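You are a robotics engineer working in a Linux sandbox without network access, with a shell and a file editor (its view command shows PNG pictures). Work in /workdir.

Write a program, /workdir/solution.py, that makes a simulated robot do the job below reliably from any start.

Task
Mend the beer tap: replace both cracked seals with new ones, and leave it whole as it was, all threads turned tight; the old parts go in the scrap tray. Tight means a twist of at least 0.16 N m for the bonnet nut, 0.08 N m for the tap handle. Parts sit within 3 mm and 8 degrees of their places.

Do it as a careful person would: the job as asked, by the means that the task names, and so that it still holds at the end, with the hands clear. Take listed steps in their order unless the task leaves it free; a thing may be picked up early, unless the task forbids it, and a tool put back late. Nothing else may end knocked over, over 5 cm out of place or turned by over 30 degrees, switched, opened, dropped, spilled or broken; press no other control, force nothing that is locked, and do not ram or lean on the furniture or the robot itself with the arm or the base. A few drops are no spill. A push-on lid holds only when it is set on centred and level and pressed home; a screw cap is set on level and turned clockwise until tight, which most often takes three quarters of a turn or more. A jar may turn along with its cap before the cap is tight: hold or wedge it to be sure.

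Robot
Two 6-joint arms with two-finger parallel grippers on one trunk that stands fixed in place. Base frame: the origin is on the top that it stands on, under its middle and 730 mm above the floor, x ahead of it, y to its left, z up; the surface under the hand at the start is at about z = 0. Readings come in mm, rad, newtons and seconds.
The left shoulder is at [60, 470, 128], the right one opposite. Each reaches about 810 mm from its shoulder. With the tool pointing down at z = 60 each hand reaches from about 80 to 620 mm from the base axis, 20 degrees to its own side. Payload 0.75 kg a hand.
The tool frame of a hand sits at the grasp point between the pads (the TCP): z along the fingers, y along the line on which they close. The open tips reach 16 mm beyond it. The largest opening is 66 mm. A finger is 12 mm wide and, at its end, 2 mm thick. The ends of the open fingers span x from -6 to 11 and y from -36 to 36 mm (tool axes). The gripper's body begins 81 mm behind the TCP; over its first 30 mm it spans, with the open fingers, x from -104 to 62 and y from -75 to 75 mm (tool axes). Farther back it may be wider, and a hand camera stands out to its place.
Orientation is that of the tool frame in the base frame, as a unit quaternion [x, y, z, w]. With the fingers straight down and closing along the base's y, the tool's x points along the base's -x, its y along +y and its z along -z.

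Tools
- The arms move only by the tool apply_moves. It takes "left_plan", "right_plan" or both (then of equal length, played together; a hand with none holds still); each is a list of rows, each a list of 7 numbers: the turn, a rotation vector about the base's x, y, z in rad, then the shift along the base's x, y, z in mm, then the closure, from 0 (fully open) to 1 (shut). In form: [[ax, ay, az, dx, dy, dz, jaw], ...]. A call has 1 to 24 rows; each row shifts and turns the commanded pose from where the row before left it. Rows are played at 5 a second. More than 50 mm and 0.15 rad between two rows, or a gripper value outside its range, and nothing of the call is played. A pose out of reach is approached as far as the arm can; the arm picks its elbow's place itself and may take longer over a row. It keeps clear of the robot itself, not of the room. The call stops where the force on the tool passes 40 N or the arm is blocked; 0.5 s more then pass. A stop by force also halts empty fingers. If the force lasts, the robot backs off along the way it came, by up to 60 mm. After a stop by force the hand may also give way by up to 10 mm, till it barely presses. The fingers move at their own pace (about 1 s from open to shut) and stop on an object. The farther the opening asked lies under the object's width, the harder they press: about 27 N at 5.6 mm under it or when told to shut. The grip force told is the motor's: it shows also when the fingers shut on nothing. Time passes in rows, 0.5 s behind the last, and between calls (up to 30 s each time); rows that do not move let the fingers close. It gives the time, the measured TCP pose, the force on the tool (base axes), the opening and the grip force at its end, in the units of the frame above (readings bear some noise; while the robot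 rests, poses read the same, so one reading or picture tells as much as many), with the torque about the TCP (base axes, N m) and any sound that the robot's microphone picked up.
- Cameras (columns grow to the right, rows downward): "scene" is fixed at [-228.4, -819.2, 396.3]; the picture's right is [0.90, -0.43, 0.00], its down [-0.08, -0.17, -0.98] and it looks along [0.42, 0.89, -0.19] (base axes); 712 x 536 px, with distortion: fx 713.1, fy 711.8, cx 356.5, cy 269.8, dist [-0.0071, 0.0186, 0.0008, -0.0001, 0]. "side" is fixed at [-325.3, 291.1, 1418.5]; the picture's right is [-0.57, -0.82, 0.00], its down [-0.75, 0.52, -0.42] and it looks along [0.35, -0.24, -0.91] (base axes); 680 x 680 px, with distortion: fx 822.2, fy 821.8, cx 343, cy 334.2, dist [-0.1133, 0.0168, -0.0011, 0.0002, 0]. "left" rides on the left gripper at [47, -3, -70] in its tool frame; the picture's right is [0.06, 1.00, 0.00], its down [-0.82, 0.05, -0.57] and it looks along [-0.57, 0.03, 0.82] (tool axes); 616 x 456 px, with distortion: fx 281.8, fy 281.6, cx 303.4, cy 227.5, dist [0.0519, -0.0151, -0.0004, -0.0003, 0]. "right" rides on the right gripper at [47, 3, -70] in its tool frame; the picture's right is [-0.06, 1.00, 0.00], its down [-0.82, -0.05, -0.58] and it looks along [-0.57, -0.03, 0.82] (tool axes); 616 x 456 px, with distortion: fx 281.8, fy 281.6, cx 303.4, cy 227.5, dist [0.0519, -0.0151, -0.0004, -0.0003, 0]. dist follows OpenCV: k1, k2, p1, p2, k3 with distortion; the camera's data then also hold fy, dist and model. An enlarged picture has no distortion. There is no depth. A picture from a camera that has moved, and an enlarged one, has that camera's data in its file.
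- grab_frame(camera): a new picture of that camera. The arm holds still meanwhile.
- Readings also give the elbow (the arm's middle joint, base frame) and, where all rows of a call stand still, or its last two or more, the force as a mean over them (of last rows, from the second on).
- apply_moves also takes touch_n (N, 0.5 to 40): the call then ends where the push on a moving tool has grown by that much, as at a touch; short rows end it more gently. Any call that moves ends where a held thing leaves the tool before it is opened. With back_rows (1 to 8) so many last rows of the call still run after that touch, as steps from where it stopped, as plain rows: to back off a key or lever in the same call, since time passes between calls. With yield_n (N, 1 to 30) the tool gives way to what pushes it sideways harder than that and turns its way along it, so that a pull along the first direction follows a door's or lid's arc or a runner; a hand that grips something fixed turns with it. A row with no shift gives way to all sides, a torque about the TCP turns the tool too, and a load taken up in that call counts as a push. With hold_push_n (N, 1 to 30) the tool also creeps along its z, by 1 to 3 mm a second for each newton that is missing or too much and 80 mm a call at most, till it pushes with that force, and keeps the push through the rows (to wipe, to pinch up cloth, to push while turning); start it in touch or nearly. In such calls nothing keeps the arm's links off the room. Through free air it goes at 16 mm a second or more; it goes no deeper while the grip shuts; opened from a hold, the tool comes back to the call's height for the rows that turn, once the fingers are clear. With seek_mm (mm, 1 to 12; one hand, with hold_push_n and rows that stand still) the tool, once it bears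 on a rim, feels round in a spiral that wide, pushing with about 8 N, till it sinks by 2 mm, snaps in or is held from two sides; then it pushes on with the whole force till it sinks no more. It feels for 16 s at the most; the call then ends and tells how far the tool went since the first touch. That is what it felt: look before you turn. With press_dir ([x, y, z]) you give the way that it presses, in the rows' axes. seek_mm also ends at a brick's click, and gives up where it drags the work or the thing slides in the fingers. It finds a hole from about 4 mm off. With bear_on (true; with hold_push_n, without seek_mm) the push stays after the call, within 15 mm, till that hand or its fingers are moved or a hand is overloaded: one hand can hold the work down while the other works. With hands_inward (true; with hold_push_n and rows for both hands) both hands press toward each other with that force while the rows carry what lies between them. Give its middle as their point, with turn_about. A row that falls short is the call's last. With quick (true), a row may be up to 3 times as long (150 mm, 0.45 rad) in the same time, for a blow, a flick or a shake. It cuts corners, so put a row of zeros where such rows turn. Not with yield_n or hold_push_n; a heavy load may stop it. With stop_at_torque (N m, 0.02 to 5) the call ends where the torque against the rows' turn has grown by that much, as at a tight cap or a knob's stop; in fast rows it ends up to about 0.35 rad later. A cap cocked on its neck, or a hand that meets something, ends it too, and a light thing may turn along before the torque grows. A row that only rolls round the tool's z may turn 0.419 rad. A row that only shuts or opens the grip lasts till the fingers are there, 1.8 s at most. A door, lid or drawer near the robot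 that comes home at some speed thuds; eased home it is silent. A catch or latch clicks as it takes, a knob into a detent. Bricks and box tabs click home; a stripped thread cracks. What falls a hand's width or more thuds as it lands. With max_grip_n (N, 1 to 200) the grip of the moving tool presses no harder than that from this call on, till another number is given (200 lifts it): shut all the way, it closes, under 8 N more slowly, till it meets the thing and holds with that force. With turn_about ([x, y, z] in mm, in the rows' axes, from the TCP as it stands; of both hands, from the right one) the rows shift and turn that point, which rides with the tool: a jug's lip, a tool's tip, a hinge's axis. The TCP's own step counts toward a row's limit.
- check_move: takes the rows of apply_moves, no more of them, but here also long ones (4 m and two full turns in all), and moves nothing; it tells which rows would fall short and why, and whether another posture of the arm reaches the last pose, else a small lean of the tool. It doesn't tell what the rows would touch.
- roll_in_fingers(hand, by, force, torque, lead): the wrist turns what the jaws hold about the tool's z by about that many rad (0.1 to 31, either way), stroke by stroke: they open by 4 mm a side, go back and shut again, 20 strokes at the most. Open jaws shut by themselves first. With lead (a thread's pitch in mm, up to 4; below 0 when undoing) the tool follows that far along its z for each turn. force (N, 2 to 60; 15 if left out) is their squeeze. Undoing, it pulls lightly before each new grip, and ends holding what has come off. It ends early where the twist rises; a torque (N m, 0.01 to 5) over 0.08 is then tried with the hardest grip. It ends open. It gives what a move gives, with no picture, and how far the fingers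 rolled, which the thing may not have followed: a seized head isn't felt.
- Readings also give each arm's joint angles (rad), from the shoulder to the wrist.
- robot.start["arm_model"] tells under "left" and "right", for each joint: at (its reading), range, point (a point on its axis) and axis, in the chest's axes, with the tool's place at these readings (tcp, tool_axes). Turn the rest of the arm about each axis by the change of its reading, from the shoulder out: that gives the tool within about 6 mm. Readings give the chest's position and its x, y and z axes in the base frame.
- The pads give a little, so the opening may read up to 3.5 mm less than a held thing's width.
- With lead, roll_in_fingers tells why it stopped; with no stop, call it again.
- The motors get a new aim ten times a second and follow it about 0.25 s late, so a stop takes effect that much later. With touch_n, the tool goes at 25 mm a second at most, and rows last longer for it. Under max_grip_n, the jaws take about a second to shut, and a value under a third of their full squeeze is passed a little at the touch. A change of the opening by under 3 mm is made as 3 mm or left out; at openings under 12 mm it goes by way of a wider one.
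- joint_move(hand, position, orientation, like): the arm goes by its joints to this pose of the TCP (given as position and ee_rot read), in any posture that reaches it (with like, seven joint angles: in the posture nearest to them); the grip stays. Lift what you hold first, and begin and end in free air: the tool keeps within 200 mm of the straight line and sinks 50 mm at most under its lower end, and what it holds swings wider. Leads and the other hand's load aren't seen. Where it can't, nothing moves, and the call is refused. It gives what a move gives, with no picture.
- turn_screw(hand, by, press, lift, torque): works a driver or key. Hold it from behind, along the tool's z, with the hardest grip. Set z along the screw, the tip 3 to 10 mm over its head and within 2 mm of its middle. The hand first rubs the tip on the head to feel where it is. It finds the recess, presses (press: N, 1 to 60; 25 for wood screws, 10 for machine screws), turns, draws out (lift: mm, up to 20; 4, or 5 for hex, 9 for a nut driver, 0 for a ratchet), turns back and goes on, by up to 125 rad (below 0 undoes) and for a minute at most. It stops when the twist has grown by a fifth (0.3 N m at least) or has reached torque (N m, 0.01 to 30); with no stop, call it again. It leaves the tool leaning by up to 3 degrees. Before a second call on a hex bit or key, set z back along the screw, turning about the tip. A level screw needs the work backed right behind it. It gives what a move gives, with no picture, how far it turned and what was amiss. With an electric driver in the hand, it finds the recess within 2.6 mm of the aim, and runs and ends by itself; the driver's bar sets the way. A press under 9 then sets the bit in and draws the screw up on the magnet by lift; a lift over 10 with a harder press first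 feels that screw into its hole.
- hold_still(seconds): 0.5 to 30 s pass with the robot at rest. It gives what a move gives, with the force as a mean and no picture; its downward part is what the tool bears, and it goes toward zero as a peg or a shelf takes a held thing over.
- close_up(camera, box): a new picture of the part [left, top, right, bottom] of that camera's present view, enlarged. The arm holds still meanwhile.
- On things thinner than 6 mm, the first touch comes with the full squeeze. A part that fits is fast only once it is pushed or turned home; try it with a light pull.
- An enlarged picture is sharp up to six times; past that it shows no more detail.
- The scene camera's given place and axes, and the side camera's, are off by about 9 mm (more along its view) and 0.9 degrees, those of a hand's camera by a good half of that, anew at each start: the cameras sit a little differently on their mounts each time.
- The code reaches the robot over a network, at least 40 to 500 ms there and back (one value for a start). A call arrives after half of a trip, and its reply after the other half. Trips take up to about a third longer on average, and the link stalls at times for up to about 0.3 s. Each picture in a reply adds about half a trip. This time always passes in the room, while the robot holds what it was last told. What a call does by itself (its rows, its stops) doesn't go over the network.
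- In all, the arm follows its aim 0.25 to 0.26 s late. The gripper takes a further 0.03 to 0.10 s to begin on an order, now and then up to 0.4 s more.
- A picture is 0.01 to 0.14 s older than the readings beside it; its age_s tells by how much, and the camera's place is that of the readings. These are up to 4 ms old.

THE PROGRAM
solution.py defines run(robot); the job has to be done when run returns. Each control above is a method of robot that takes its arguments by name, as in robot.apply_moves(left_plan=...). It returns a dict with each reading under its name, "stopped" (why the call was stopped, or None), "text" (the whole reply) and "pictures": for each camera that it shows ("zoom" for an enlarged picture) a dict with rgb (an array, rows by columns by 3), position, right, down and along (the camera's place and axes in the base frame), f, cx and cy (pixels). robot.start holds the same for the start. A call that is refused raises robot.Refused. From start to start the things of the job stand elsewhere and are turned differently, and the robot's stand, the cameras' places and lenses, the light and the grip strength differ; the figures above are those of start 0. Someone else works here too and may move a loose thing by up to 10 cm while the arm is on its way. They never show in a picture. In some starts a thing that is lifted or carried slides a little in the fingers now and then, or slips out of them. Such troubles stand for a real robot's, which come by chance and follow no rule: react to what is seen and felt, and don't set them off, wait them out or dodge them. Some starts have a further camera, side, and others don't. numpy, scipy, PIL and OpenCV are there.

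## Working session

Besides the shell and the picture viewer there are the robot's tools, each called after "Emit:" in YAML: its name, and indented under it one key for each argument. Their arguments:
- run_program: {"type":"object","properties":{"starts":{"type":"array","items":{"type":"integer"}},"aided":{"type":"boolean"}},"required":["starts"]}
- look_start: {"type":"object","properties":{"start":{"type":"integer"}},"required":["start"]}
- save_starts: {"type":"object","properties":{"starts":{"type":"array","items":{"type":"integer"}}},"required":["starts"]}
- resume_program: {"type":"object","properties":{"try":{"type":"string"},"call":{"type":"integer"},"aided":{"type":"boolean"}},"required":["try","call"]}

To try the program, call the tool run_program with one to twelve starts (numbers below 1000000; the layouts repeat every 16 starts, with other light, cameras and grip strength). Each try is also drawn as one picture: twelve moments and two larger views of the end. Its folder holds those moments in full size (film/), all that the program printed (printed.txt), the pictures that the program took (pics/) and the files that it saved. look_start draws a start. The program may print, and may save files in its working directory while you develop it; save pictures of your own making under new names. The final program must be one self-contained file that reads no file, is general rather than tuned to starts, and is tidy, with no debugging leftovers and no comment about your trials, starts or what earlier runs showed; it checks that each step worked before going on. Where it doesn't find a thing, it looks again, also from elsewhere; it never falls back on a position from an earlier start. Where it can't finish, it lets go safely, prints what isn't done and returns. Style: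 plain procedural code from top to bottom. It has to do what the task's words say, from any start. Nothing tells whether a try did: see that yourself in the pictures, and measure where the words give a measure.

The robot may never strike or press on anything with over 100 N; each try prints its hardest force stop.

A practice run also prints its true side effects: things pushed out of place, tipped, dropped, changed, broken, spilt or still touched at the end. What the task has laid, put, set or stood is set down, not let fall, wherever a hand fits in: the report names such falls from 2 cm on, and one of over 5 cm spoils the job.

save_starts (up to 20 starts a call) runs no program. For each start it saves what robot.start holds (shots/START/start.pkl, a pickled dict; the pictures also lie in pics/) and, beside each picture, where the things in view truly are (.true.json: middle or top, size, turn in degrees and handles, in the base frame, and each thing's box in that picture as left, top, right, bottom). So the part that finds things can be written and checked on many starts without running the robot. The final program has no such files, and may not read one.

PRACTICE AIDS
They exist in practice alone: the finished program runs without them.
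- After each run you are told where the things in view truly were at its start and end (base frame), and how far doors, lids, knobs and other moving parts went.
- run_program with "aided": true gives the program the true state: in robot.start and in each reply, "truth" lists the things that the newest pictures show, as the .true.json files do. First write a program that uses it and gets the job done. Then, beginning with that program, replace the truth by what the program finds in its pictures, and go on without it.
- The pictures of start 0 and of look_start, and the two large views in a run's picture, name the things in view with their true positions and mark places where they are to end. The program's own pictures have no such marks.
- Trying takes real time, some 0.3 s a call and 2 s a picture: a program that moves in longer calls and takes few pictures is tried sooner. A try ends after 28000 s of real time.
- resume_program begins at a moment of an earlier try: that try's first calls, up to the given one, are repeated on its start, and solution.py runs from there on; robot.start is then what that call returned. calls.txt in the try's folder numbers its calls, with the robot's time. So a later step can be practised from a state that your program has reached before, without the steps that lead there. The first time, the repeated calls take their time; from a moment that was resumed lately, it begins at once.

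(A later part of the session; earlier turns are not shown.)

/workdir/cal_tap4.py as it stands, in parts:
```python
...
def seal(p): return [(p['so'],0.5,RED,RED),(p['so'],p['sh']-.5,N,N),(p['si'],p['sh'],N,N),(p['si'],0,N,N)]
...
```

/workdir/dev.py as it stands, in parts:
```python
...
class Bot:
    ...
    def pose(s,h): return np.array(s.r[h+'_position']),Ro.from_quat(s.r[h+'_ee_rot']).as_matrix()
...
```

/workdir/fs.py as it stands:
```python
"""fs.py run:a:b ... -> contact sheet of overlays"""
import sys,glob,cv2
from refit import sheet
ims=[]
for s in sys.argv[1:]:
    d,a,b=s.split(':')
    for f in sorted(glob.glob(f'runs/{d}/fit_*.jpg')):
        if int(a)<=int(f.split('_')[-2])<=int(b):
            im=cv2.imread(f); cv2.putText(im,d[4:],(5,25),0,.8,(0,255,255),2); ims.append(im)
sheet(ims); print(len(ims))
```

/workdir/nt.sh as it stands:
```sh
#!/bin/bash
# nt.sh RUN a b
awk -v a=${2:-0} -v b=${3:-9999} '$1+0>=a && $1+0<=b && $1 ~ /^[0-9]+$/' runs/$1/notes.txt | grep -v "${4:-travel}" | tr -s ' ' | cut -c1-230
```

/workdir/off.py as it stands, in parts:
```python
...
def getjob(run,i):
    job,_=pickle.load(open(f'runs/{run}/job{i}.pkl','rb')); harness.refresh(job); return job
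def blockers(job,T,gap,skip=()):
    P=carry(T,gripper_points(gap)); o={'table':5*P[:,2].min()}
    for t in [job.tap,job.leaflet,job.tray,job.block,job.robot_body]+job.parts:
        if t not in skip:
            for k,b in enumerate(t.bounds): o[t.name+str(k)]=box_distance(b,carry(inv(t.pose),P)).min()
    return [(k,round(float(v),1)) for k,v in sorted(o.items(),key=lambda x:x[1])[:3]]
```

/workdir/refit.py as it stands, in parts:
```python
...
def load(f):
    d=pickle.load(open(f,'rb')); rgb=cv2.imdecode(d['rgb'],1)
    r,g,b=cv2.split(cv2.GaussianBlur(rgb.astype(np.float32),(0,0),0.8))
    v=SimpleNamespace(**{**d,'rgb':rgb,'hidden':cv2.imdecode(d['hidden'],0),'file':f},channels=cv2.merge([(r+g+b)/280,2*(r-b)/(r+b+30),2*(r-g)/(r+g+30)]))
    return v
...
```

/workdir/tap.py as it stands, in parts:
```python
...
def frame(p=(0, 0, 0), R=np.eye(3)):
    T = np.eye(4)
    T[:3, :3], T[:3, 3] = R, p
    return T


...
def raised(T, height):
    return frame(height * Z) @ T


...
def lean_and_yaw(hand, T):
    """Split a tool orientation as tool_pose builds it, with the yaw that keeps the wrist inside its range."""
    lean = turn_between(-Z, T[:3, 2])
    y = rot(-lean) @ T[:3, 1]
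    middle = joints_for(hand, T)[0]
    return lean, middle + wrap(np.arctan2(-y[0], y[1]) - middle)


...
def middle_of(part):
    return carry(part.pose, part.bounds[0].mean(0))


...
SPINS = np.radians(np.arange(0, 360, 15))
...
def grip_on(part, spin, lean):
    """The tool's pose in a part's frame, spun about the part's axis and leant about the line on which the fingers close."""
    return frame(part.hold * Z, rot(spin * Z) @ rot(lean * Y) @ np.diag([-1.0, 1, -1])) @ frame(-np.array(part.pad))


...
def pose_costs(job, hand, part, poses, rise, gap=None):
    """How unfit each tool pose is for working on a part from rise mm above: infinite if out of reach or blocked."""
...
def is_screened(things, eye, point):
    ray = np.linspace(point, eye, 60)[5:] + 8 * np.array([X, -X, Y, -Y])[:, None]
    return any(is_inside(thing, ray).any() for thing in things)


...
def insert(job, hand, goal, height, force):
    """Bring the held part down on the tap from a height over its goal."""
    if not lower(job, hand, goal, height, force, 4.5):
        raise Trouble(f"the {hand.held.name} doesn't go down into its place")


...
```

```bash
cd /workdir; for p in "part lever" "part bonnet nut" "part tap handle" "part upper new seal" "part lower new seal" "part upper cracked seal" "part lower cracked seal"; do echo -n "$p: "; cat runs/05[14]_*/notes.txt | grep "$p" | sed "s/.*$p //" | cut -d' ' -f1 | sort -n | sed 's/^0\.//' | tr '\n' ' '; echo; done; ./nt.sh 054_start2 0 9999 "tap [lr]" | grep -B8 -A6 -m1 "STOP left" | cut -c1-170
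```

```text
part lever: 43 52 58 69 70 71 74 74 75 75 75 76 76 77 77 78 78 79 79 79 80 80 80 81 81 81 81 81 81 82 83 83 83 84 85 85 87 
part bonnet nut: 87 88 88 89 90 90 91 93 93 94 95 95 95 95 95 96 96 96 97 97 97 97 97 97 97 97 97 97 97 97 98 98 98 98 98 99 99 99 99 99 99 
part tap handle: 67 67 69 70 70 70 71 72 72 72 73 73 73 73 74 74 75 76 76 76 77 77 77 78 78 78 78 79 79 79 79 80 80 80 80 81 81 82 83 83 
part upper new seal: 00 00 00 24 33 35 38 38 39 42 45 46 46 48 51 58 59 64 65 67 68 68 68 71 71 71 72 73 73 75 76 76 76 76 77 77 77 77 79 80 80 81 82 87 88 
part lower new seal: 48 53 55 60 65 66 66 66 66 67 67 67 69 69 69 69 70 70 71 73 74 74 75 77 78 80 88 96 
part upper cracked seal: 38 41 61 63 64 64 65 68 68 72 72 73 74 74 74 75 75 75 76 79 80 81 81 83 84 84 84 89 
part lower cracked seal: 40 41 41 46 51 52 53 60 61 63 63 65 66 67 67 67 68 69 69 69 69 70 70 70 70 70 71 72 72 73 73 73 73 73 73 
250 down 3.50 [-0.1 -0.4 3.4] 0.30
251 down 2.00 [-0.3 -0.3 3.0] 2.50
252 down 0.50 [-0.3 -0.3 0.2] -0.30
256 part lower new seal 0.69 [0.1 -0.2 -0.7] [-0.1 1.9 0.0]
256 TRUTH [(w seal,175,-50,93,3,0),( lever,225,356,181,-46,8),(w seal,192,269,5,-61,0),(et nut,251,-202,20,-110,0),(handle,112,-165,35,-159,0)]
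256 == 8 put the lever back
256 travel right [230.0 -360.0 200.0] via [144.5 200.0] merit 0.00
257 travel left [179.0 -51.8 184.0] via [209.5 199.0] merit -3.45
258 STOP left ['left hand out of reach, approached as far as the arm canrow 13 (row 13: the arm is stretched; short by 13.0 mm and 0.017 rad)']
259 STOP left ['left hand out of reach, approached as far as the arm canrow 1 (row 1: the arm is stretched; short by 16.0 mm and 0.035 rad)']
259 TROUBLE the left arm was stopped on its way: out of reach
260 STOP left ['left hand out of reach, approached as far as the arm canrow 1 (row 1: the arm is stretched; short by 8.0 mm and 0.0 rad)']
261 in hand 0.44 5 [4.8 -0.0 41.1] [-0.0 -3.5 0.0]
261 travel left [179.0 -51.8 184.0] via [213.5 184.0] merit -100.00
262 STOP left ['left hand out of reach, approached as far as the arm canrow 1 (row 1: the arm is stretched; short by 12.0 mm and 0.017 rad)']
```

```bash
cd /workdir; cat > tmp/q4.py <<'E'
import pickle,glob,re,numpy as np
rows=[]
for d in sorted(glob.glob('runs/05[14]_*')):
    L=pickle.load(open(d+'/log.pkl','rb')); mn={}
    for i,(n,k,r) in enumerate(L):
        if n!='apply_moves': continue
        h='left' if 'left_plan' in k else 'right'; q=r[h+'_joint angles']
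        why=[k+str(v) for k,v in r.items() if 'out of reach' in k]
        if why: rows.append((d[5:],i,h[0],np.round(q,2).tolist(),re.sub('.*row \d+: ','',why[0])[:60]))
        else: mn[h]=min(mn.get(h,9),q[3])
    print(d,mn,end=' ')
print()
seen={}
for r in rows:
    seen[r[0]]=seen.get(r[0],0)+1
    if seen[r[0]]<4: print(*r)
E
python tmp/q4.py
```

```text
runs/051_start0 {'left': 0.517, 'right': 0.565} runs/051_start1 {'left': 0.85, 'right': 0.761} runs/051_start10 {'left': 0.798, 'right': 0.689} runs/051_start3 {'left': 0.737, 'right': 0.562} runs/051_start6 {'left': 0.593, 'right': 0.78} runs/051_start9 {'left': 0.737, 'right': 0.827} runs/054_start1 {'left': 0.831, 'right': 0.726} runs/054_start10 {'left': 0.799, 'right': 0.543} runs/054_start2 {'left': 0.754, 'right': 0.846} runs/054_start3 {'left': 0.513, 'right': 0.665} runs/054_start4 {'left': 0.452, 'right': 0.815} runs/054_start5 {'left': 0.82, 'right': 0.262} runs/054_start8 {'left': 0.866, 'right': 0.71} runs/054_start9 {'left': 0.607, 'right': 0.852} 
051_start0 235 r [1.47, 1.02, 0.0, 0.28, 0.03, 1.84, 2.05] the arm is stretched; short by 4.0 mm and 0.0 rad)
051_start10 178 r [1.17, 0.76, 0.0, 0.26, 0.02, 1.86, 2.78] the arm is stretched; short by 5.0 mm and 0.0 rad)
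051_start10 180 r [1.17, 0.78, 0.0, 0.22, 0.02, 1.87, 2.78] the arm is stretched; short by 8.0 mm and 0.0 rad)
051_start10 182 r [1.17, 0.78, 0.0, 0.21, 0.02, 1.88, 2.78] the arm is stretched; short by 8.0 mm and 0.0 rad)
054_start1 438 r [1.62, -0.13, 0.0, 1.36, -0.04, 1.92, -3.06] joint 6 at its end (1 is at the shoulder); short by 1.0 mm a
054_start1 439 r [1.63, -0.13, 0.0, 1.36, -0.04, 1.92, -3.06] joint 6 at its end (1 is at the shoulder); short by 3.0 mm a
054_start1 505 r [1.6, -0.14, 0.0, 1.38, -0.01, 1.88, -3.06] joint 6 at its end (1 is at the shoulder); short by 1.0 mm a
054_start2 258 l [1.32, 0.87, 0.0, 0.24, 0.03, 2.08, 0.57] the arm is stretched; short by 13.0 mm and 0.017 rad)
054_start2 259 l [1.32, 0.87, 0.0, 0.22, 0.03, 2.08, 0.56] the arm is stretched; short by 16.0 mm and 0.035 rad)
054_start2 260 l [1.33, 0.87, 0.0, 0.22, 0.03, 2.09, 0.56] the arm is stretched; short by 8.0 mm and 0.0 rad)
054_start4 312 l [1.35, 0.88, 0.0, 0.24, 0.0, 2.02, 0.58] the arm is stretched; short by 5.0 mm and 0.0 rad)
054_start4 314 l [1.35, 0.88, 0.0, 0.24, 0.01, 2.02, 0.58] the arm is stretched; short by 6.0 mm and 0.0 rad)
054_start4 316 l [1.35, 0.89, 0.0, 0.23, 0.0, 2.04, 0.58] the arm is stretched; short by 6.0 mm and 0.0 rad)
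054_start5 508 r [1.24, 0.8, 0.0, 0.24, -0.02, 2.15, -2.82] the arm is stretched; short by 6.0 mm and 0.0 rad)/workdir/tmp/q4.py:9: SyntaxWarning: invalid escape sequence '\d'
  if why: rows.append((d[5:],i,h[0],np.round(q,2).tolist(),re.sub('.*row \d+: ','',why[0])[:60]))
```

```bash
cd /workdir; cat runs/05[14]_*/notes.txt | grep settled | awk '{print $3}' | sort -n | uniq -c | tr '\n' ' '; echo; grep "settled 1[01]" runs/05[14]_*/notes.txt | cut -c6-130; ./nt.sh 054_start1 300 9999 "tap [lr]\|down\|ERR\|settled\|pinch" | cut -c1-200 | head -60
```

```text
    262 0     125 1      28 2      21 3      19 4      11 5       2 7       2 8       2 9       3 11 
051_start6/notes.txt:470    settled 11 [-0.2 1.2 -0.8] lag [-1.6 -3.4 -2.4] elbow 0.83 [0.8 0.1 -0.6]
054_start10/notes.txt:500    settled 11 [-1.5 -1.8 1.1] lag [-2.7 4.4 1.2] elbow 0.81 [-1.6 -0.1 0.1]
054_start4/notes.txt:323    settled 11 [-0.6 -1.6 -15.7] lag [0.1 -5.0 -14.0] elbow 0.08 [0.3 0.6 -0.2]
318 part lever 0.70 [-0.0 0.8 0.6] [-0.9 -0.7 0.0]
318 TRUTH [(w seal,124,0,93,156,0),( lever,125,1,110,-90,1),(w seal,203,-21,13,-179,0),(et nut,238,-113,20,-125,0),(handle,120,-125,35,-172,0)]
318 == 9 fit the upper new seal
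318 ready? right 41.08
318 HOOK left
319 TROUBLE the left hand can't get at the upper new seal
321 FIND upper new seal
322 travel left [230.0 360.0 200.0] via [247.2 200.0] merit 0.00
323 travel right [241.8 -15.5 70.7] via [196.9 70.7] merit 0.00
325 loose upper new seal 0.81 [205.1 -16.7 7.4] 2 78444464445454000000000000
325 ready? right 41.00
325 HOOK left
326 grip 22.17 [4.1 15.5 -0.0 -15.0]
326 travel right [230.0 -360.0 200.0] via [66.3 200.0] merit -0.00
327 travel left [220.6 14.3 60.5] via [204.7 105.5] merit 0.00
330 loose upper new seal 0.93 [202.6 -20.2 7.2] 0 9
335 part upper new seal 0.68 [-0.4 -0.2 0.7] [-0.0 -0.0 -0.0]
343 loose upper new seal 0.74 [222.0 24.5 7.9] 28 00000753000300000000000000
343 ready? right 16.59
343 TAKE right upper new seal
344 grip 16.89 [-4.3 17.9 0.0 -48.3]
344 travel left [230.0 360.0 200.0] via [54.2 200.0] merit 0.00
345 travel right [228.1 25.5 58.1] via [196.8 88.1] merit -0.06
348 loose upper new seal 0.00 [223.0 24.1 5.4] 28 0
348 TROUBLE the upper new seal isn't where it was
350 FIND upper new seal
351 travel right [230.0 -360.0 200.0] via [109.6 200.0] merit 0.00
352 travel left [221.6 26.9 64.5] via [189.8 64.5] merit 0.00
355 loose upper new seal 0.60 [261.3 1.1 8.7] 24 00400644035044450000000000
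355 ready? right 9.08
355 TAKE right upper new seal
356 grip 9.38 [-8.3 -1.4 0.0 -73.5]
356 travel left [230.0 360.0 200.0] via [54.3 200.0] merit 0.00
357 travel right [261.3 2.3 58.9] via [196.1 58.9] merit -0.29
359 loose upper new seal 0.00 [261.3 1.1 4.6] 24 0
359 TROUBLE the upper new seal isn't where it was
361 FIND upper new seal
362 travel right [230.0 -360.0 200.0] via [95.3 200.0] merit 0.00
363 travel left [260.8 3.2 64.5] via [189.6 64.5] merit 0.00
365 loose upper new seal 0.68 [282.0 -36.5 11.2] 38 00000056500000000000000003
365 ready? right 10.55
365 TAKE right upper new seal
366 grip 10.85 [-8.1 -11.0 0.0 -46.8]
366 travel left [230.0 360.0 200.0] via [52.8 200.0] merit 0.00
367 travel right [279.1 -34.6 60.9] via [196.7 75.9] merit 0.00
369 loose upper new seal 0.00 [282.0 -36.5 7.1] 38 0
369 TROUBLE the upper new seal isn't where it was
371 FIND upper new seal
372 travel right [279.6 -34.3 64.5] via [97.3 64.5] merit 0.00
374 loose upper new seal 0.00 [279.6 -34.3 -0.0] 0 0
374 travel right [230.0 -360.0 200.0] via [70.3 200.0] merit 0.00
375 travel left [50.0 170.0 335.0] via [190.8 335.0] merit 0.00
377 travel left [140.0 170.0 335.0] via [327.1 335.0] merit 0.00
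379 travel left [230.0 170.0 335.0] via [326.5 335.0] merit 0.00
381 travel left [320.0 170.0 335.0] via [327.4 335.0] merit 0.00
383 travel left [230.0 360.0 200.0] via [329.8 200.0] merit 0.00
384 travel right [50.0 -170.0 335.0] via [196.3 335.0] merit 0.00
386 travel right [140.0 -170.0 335.0] via [333.7 335.0] merit 0.00
388 travel right [230.0 -170.0 335.0] via [334.4 335.0] merit 0.00
390 travel right [320.0 -170.0 335.0] via [335.5 335.0] merit 0.00
```

```bash
cd /workdir; python - <<'E'
import pickle
L=pickle.load(open('/workdir/runs/054_start1/log.pkl','rb'))
for i in list(range(334,376)):
    n,k,r=L[i]; s=[(t['centre'],t['tilt']) for t in r.get('truth',[]) if t['name']=='new seal' and t['centre'][2]<50]
    if n=='apply_moves' and (i<345 or i%3==0): print(i,r['t'],r['left_position'] if i<345 else '',s,end='; ')
E
python fs.py 054_start1:335:370
```

```text
334 631.1 [221.2, 15.9, 38.4] [([203.0, -21.0, 13.0], 0)]; 336 634.1 [221.4, 15.2, 28.5] [([205.0, -21.0, 14.0], 11)]; 337 636.7 [222.2, 14.3, 30.1] [([205.0, -19.0, 14.0], 9)]; 338 639.3 [222.5, 14.2, 29.1] [([206.0, -19.0, 16.0], 18)]; 339 641.9 [221.5, 13.1, 30.9] [([204.0, -18.0, 14.0], 9)]; 340 644.5 [220.8, 13.9, 28.3] [([205.0, -20.0, 17.0], 23)]; 341 649.6 [230.7, 64.1, 22.8] [([215.0, 26.0, 12.0], 17)]; 342 651.8 [231.4, 71.4, 57.1] [([215.0, 33.0, 45.0], 18)]; 344 655.2 [231.8, 70.7, 58.6] [([215.0, 33.0, 46.0], 18)]; 345 659.0  []; 351 668.8  []; 357 685.2  []; 360 691.1  []; 363 698.1  []; 366 705.6  [([260.0, -29.0, 48.0], 3)]; 372 718.7  []; 375 726.4  []; 10
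```

View /workdir/tmp/m.png

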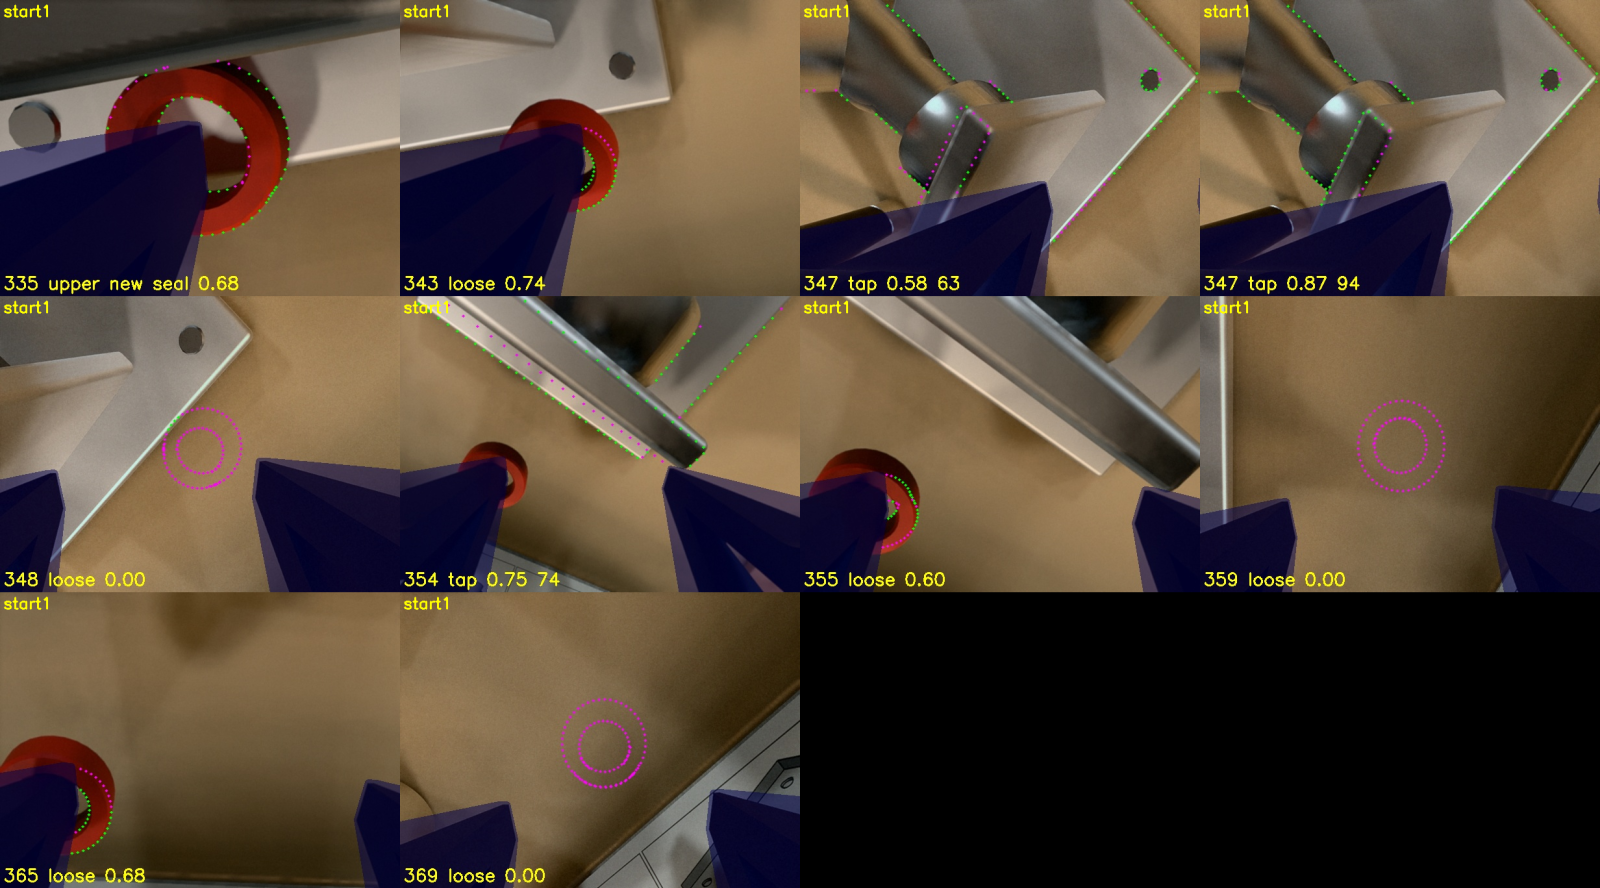

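```bash
cd /workdir; python - <<'E'
import json,glob,numpy as np
for s in range(16):
    T={}
    for f in glob.glob(f'shots/{s}/pics/*.true.json')+glob.glob(f'shots/{s}/*.true.json'):
        d=json.load(open(f)); d=d if isinstance(d,list) else d.get('things',d)
        for t in d:
            c=t.get('centre') or t.get('top')
            if c: T[t['name'],tuple(c)]=t
    tap=[np.array(c) for (n,c) in T if n=='tap handle'][0]*[1,1,0]
    g=lambda name:[((np.array(c)-tap).astype(int).tolist(),t.get('tilt')) if 'seal' in name else ((np.array(c)-tap)[:2].astype(int).tolist(),int(t['yaw'])) for (n,c),t in T.items() if n==name]
    print(s,tap[:2],g('new seal'),'blk',g('spares block'),'leaf',g('leaflet'))
E
grep -c HOOK runs/05[14]_*/notes.txt | tr '\n' ' '; cat off.py
```

```text
0 [125. -50.] [([-20, 162, 5], 0), ([34, -65, 11], 31)] blk [([71, 249], -78)] leaf [([234, 85], -88)]
1 [125.   0.] [([90, 105, 5], 0), ([78, -21, 13], 0)] blk [([76, 243], -68)] leaf [([286, 43], -89)]
2 [175. -50.] [([15, -90, 5], 0), ([17, 319, 5], 0)] blk [] leaf [([264, -43], -94)]
3 [175.   0.] [([142, 185, 5], 0), ([-94, 6, 5], 0)] blk [([40, 199], -106)] leaf [([294, 99], -90)]
4 [175. -50.] [([104, 272, 5], 0), ([80, 191, 5], 0)] blk [([-1, 213], -92)] leaf [([234, -56], -88)]
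5 [225.   0.] [([46, 113, 5], 0), ([72, 213, 5], 0)] blk [([-68, 235], -96)] leaf [([254, 95], -97)]
6 [275. -50.] [([29, 334, 5], 0), ([-101, 56, 5], 0)] blk [([-85, 187], -55)] leaf [([260, -31], -76)]
7 [125.   0.] [([-28, 110, 5], 0), ([134, 279, 5], 0)] blk [([-26, 244], -83)] leaf [([233, -17], -84)]
8 [125.   0.] [([67, 105, 5], 0), ([-15, 286, 11], 36)] blk [([-36, 218], -84)] leaf [([226, 96], -97)]
9 [175. -50.] [([86, 250, 5], 0), ([83, 27, 13], 0)] blk [([-55, 111], -115)] leaf [([251, 35], -84)]
10 [275.  50.] [([79, 61, 11], 36), ([-130, -1, 5], 0)] blk [([-37, 192], -58)] leaf [([267, 62], -93)]
11 [175.  50.] [([38, 98, 5], 0), ([110, 32, 5], 0)] blk [([-67, 93], -126)] leaf [([243, -6], -90)]
12 [175.  50.] [([-16, 287, 5], 0), ([-64, 114, 5], 0)] blk [([62, 218], -106)] leaf [([246, 42], -97)]
13 [275.  50.] [([-89, 114, 5], 0), ([70, 70, 9], 23)] blk [([58, 229], -77)] leaf [([268, -11], -80)]
14 [175. -50.] [([80, 309, 5], 0), ([52, 142, 5], 0)] blk [] leaf [([224, -77], -88)]
15 [175.  50.] [([43, 97, 5], 0), ([-39, 48, 11], 39)] blk [([72, 193], -81)] leaf [([277, 82], -82)]
runs/051_start0/notes.txt:0 runs/051_start1/notes.txt:0 runs/051_start10/notes.txt:0 runs/051_start3/notes.txt:1 runs/051_start6/notes.txt:0 runs/051_start9/notes.txt:0 runs/054_start1/notes.txt:2 runs/054_start10/notes.txt:0 runs/054_start2/notes.txt:0 runs/054_start3/notes.txt:2 runs/054_start4/notes.txt:0 runs/054_start5/notes.txt:0 runs/054_start8/notes.txt:0 runs/054_start9/notes.txt:0 import pickle,harness,tap,numpy as np
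from tap import *
np.set_printoptions(precision=1,suppress=True,linewidth=200)
def getjob(run,i):
    job,_=pickle.load(open(f'runs/{run}/job{i}.pkl','rb')); harness.refresh(job); return job
def blockers(job,T,gap,skip=()):
    P=carry(T,gripper_points(gap)); o={'table':5*P[:,2].min()}
    for t in [job.tap,job.leaflet,job.tray,job.block,job.robot_body]+job.parts:
        if t not in skip:
            for k,b in enumerate(t.bounds): o[t.name+str(k)]=box_distance(b,carry(inv(t.pose),P)).min()
    return [(k,round(float(v),1)) for k,v in sorted(o.items(),key=lambda x:x[1])[:3]]
```

```bash
cd /workdir; cat > tmp/q5.py <<'E'
import sys; sys.path.insert(0,'/workdir')
from off import *
for run in ('054_start3','054_start1','054_start9'):
    job=getjob(run,9); seal=job.new[1]; print(run,seal.pose[:3,3],job.tap.pose[:2,3])
    for hand in job.hands:
        for aside,gap in ((0,41),(0,35),(17,66),(34,66)):
            res=[]
            for lean in np.radians([0,8,-8,16,-16,24,-24,32,-32,40,-40,48,-48]):
                G=[seal.pose@grip_on(seal,s,lean)@frame(k*aside*Y) for s in SPINS for k in (1,-1)]
                c=pose_costs(job,hand,seal,G,45,gap); i=c.argmin()
                if np.isfinite(c[i]):
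                    scr=is_screened([job.tap],(raised(G[i],35)@hand.mount)[:3,3],middle_of(seal)+5*Z)
                    res.append((round(c[i],1),round(np.degrees(lean)),round(np.degrees(lean_and_yaw(hand,G[i])[1])),bool(scr),blockers(job,G[i],gap,[seal])[0]))
            print('  ',hand.name,aside,gap,[tuple(map(str,r)) for r in sorted(res)[:2]])
E
python tmp/q5.py | tr -d "'\""
```

```text
054_start3 [90.9 14.5 -0.6] [178.1  10.4]
   left 0 41 []
   left 0 35 []
   left 17 66 []
   left 34 66 [(7.8, 0, 30, False, (lever0, 3.9))]
   right 0 41 []
   right 0 35 []
   right 17 66 []
   right 34 66 [(7.8, 0, 30, False, (lever0, 3.9))]
054_start1 [196.8 -15.5   5.6] [124.7   3.7]
   left 0 41 [(11.4, 8, -30, True, (tap0, 2.9))]
   left 0 35 []
   left 17 66 [(11.2, 8, 0, True, (tap0, 2.9)), (12.5, 0, -180, False, (lever0, 2.8))]
   left 34 66 []
   right 0 41 [(11.4, 8, -30, True, (tap0, 2.9))]
   right 0 35 []
   right 17 66 [(11.2, 8, 0, True, (tap0, 2.9)), (12.5, 0, 180, False, (lever0, 2.8))]
   right 34 66 []
054_start9 [259.  204.8  -0.6] [175.3 -44.1]
   left 0 41 [(2.1, 0, 0, False, (table, 14.5)), (3.7, -8, 0, False, (table, 11.0))]
   left 0 35 [(2.1, 0, 0, False, (table, 14.5)), (3.7, -8, 0, False, (table, 11.0))]
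   left 17 66 [(2.1, 0, 0, False, (table, 14.5)), (3.7, -8, 0, False, (table, 11.0))]
   left 34 66 [(2.1, 0, 0, False, (table, 14.5)), (3.7, -8, 0, False, (table, 11.0))]
   right 0 41 []
   right 0 35 []
   right 17 66 []
   right 34 66 []
```

```bash
cd /workdir; a=$(grep "== 9" runs/051_start1/notes.txt | cut -d' ' -f1); ./nt.sh 051_start1 $a $((a+32)) "down\|ERR\|settled\|pinch\|travel" | cut -c1-150 | head -24; python fs.py 051_start1:$((a+1)):$((a+14)) 054_start1:322:331
```

```text
307 part lever 0.52 [-2.0 0.3 -0.6] [-0.2 -0.3 0.0]
307 TRUTH [(w seal,122,0,95,157,11),( lever,121,0,112,-87,9),(w seal,203,-21,13,-179,0),(et nut,236,-120,20,-122,0),(handle,120,-124,35,-172,0)]
307 == 9 fit the upper new seal
307 ready? right 16.66
307 TAKE right upper new seal
308 grip 16.96 [4.0 6.9 -0.0 -30.0]
311 tap right 0.88 99 [-2.1 -2.1 -0.3] [-0.5 -0.2 0.2]
312 loose upper new seal 0.00 [196.9 -15.2 5.6] 0 0
312 TROUBLE the upper new seal isn't where it was
314 FIND upper new seal
317 loose upper new seal 0.85 [202.6 -19.5 6.3] 1 8
317 ready? right 15.51
317 TAKE right upper new seal
318 grip 15.81 [2.1 7.7 -0.0 -15.0]
320 loose upper new seal 0.00 [202.6 -19.5 5.6] 0 0
320 TROUBLE the upper new seal isn't where it was
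322 FIND upper new seal
326 tap right 0.78 218 [2.1 -1.6 2.0] [-0.4 0.5 -0.3]
327 loose upper new seal 0.98 [202.6 -20.1 7.5] 1 9
327 ready? right 15.51
327 TAKE right upper new seal
328 grip 15.81 [2.1 7.7 -0.0 -15.0]
331 tap right 0.82 102 [-2.3 1.6 0.8] [0.4 -0.2 0.2]
332 loose upper new seal 0.00 [202.6 -20.1 5.6] 0 0
7
```

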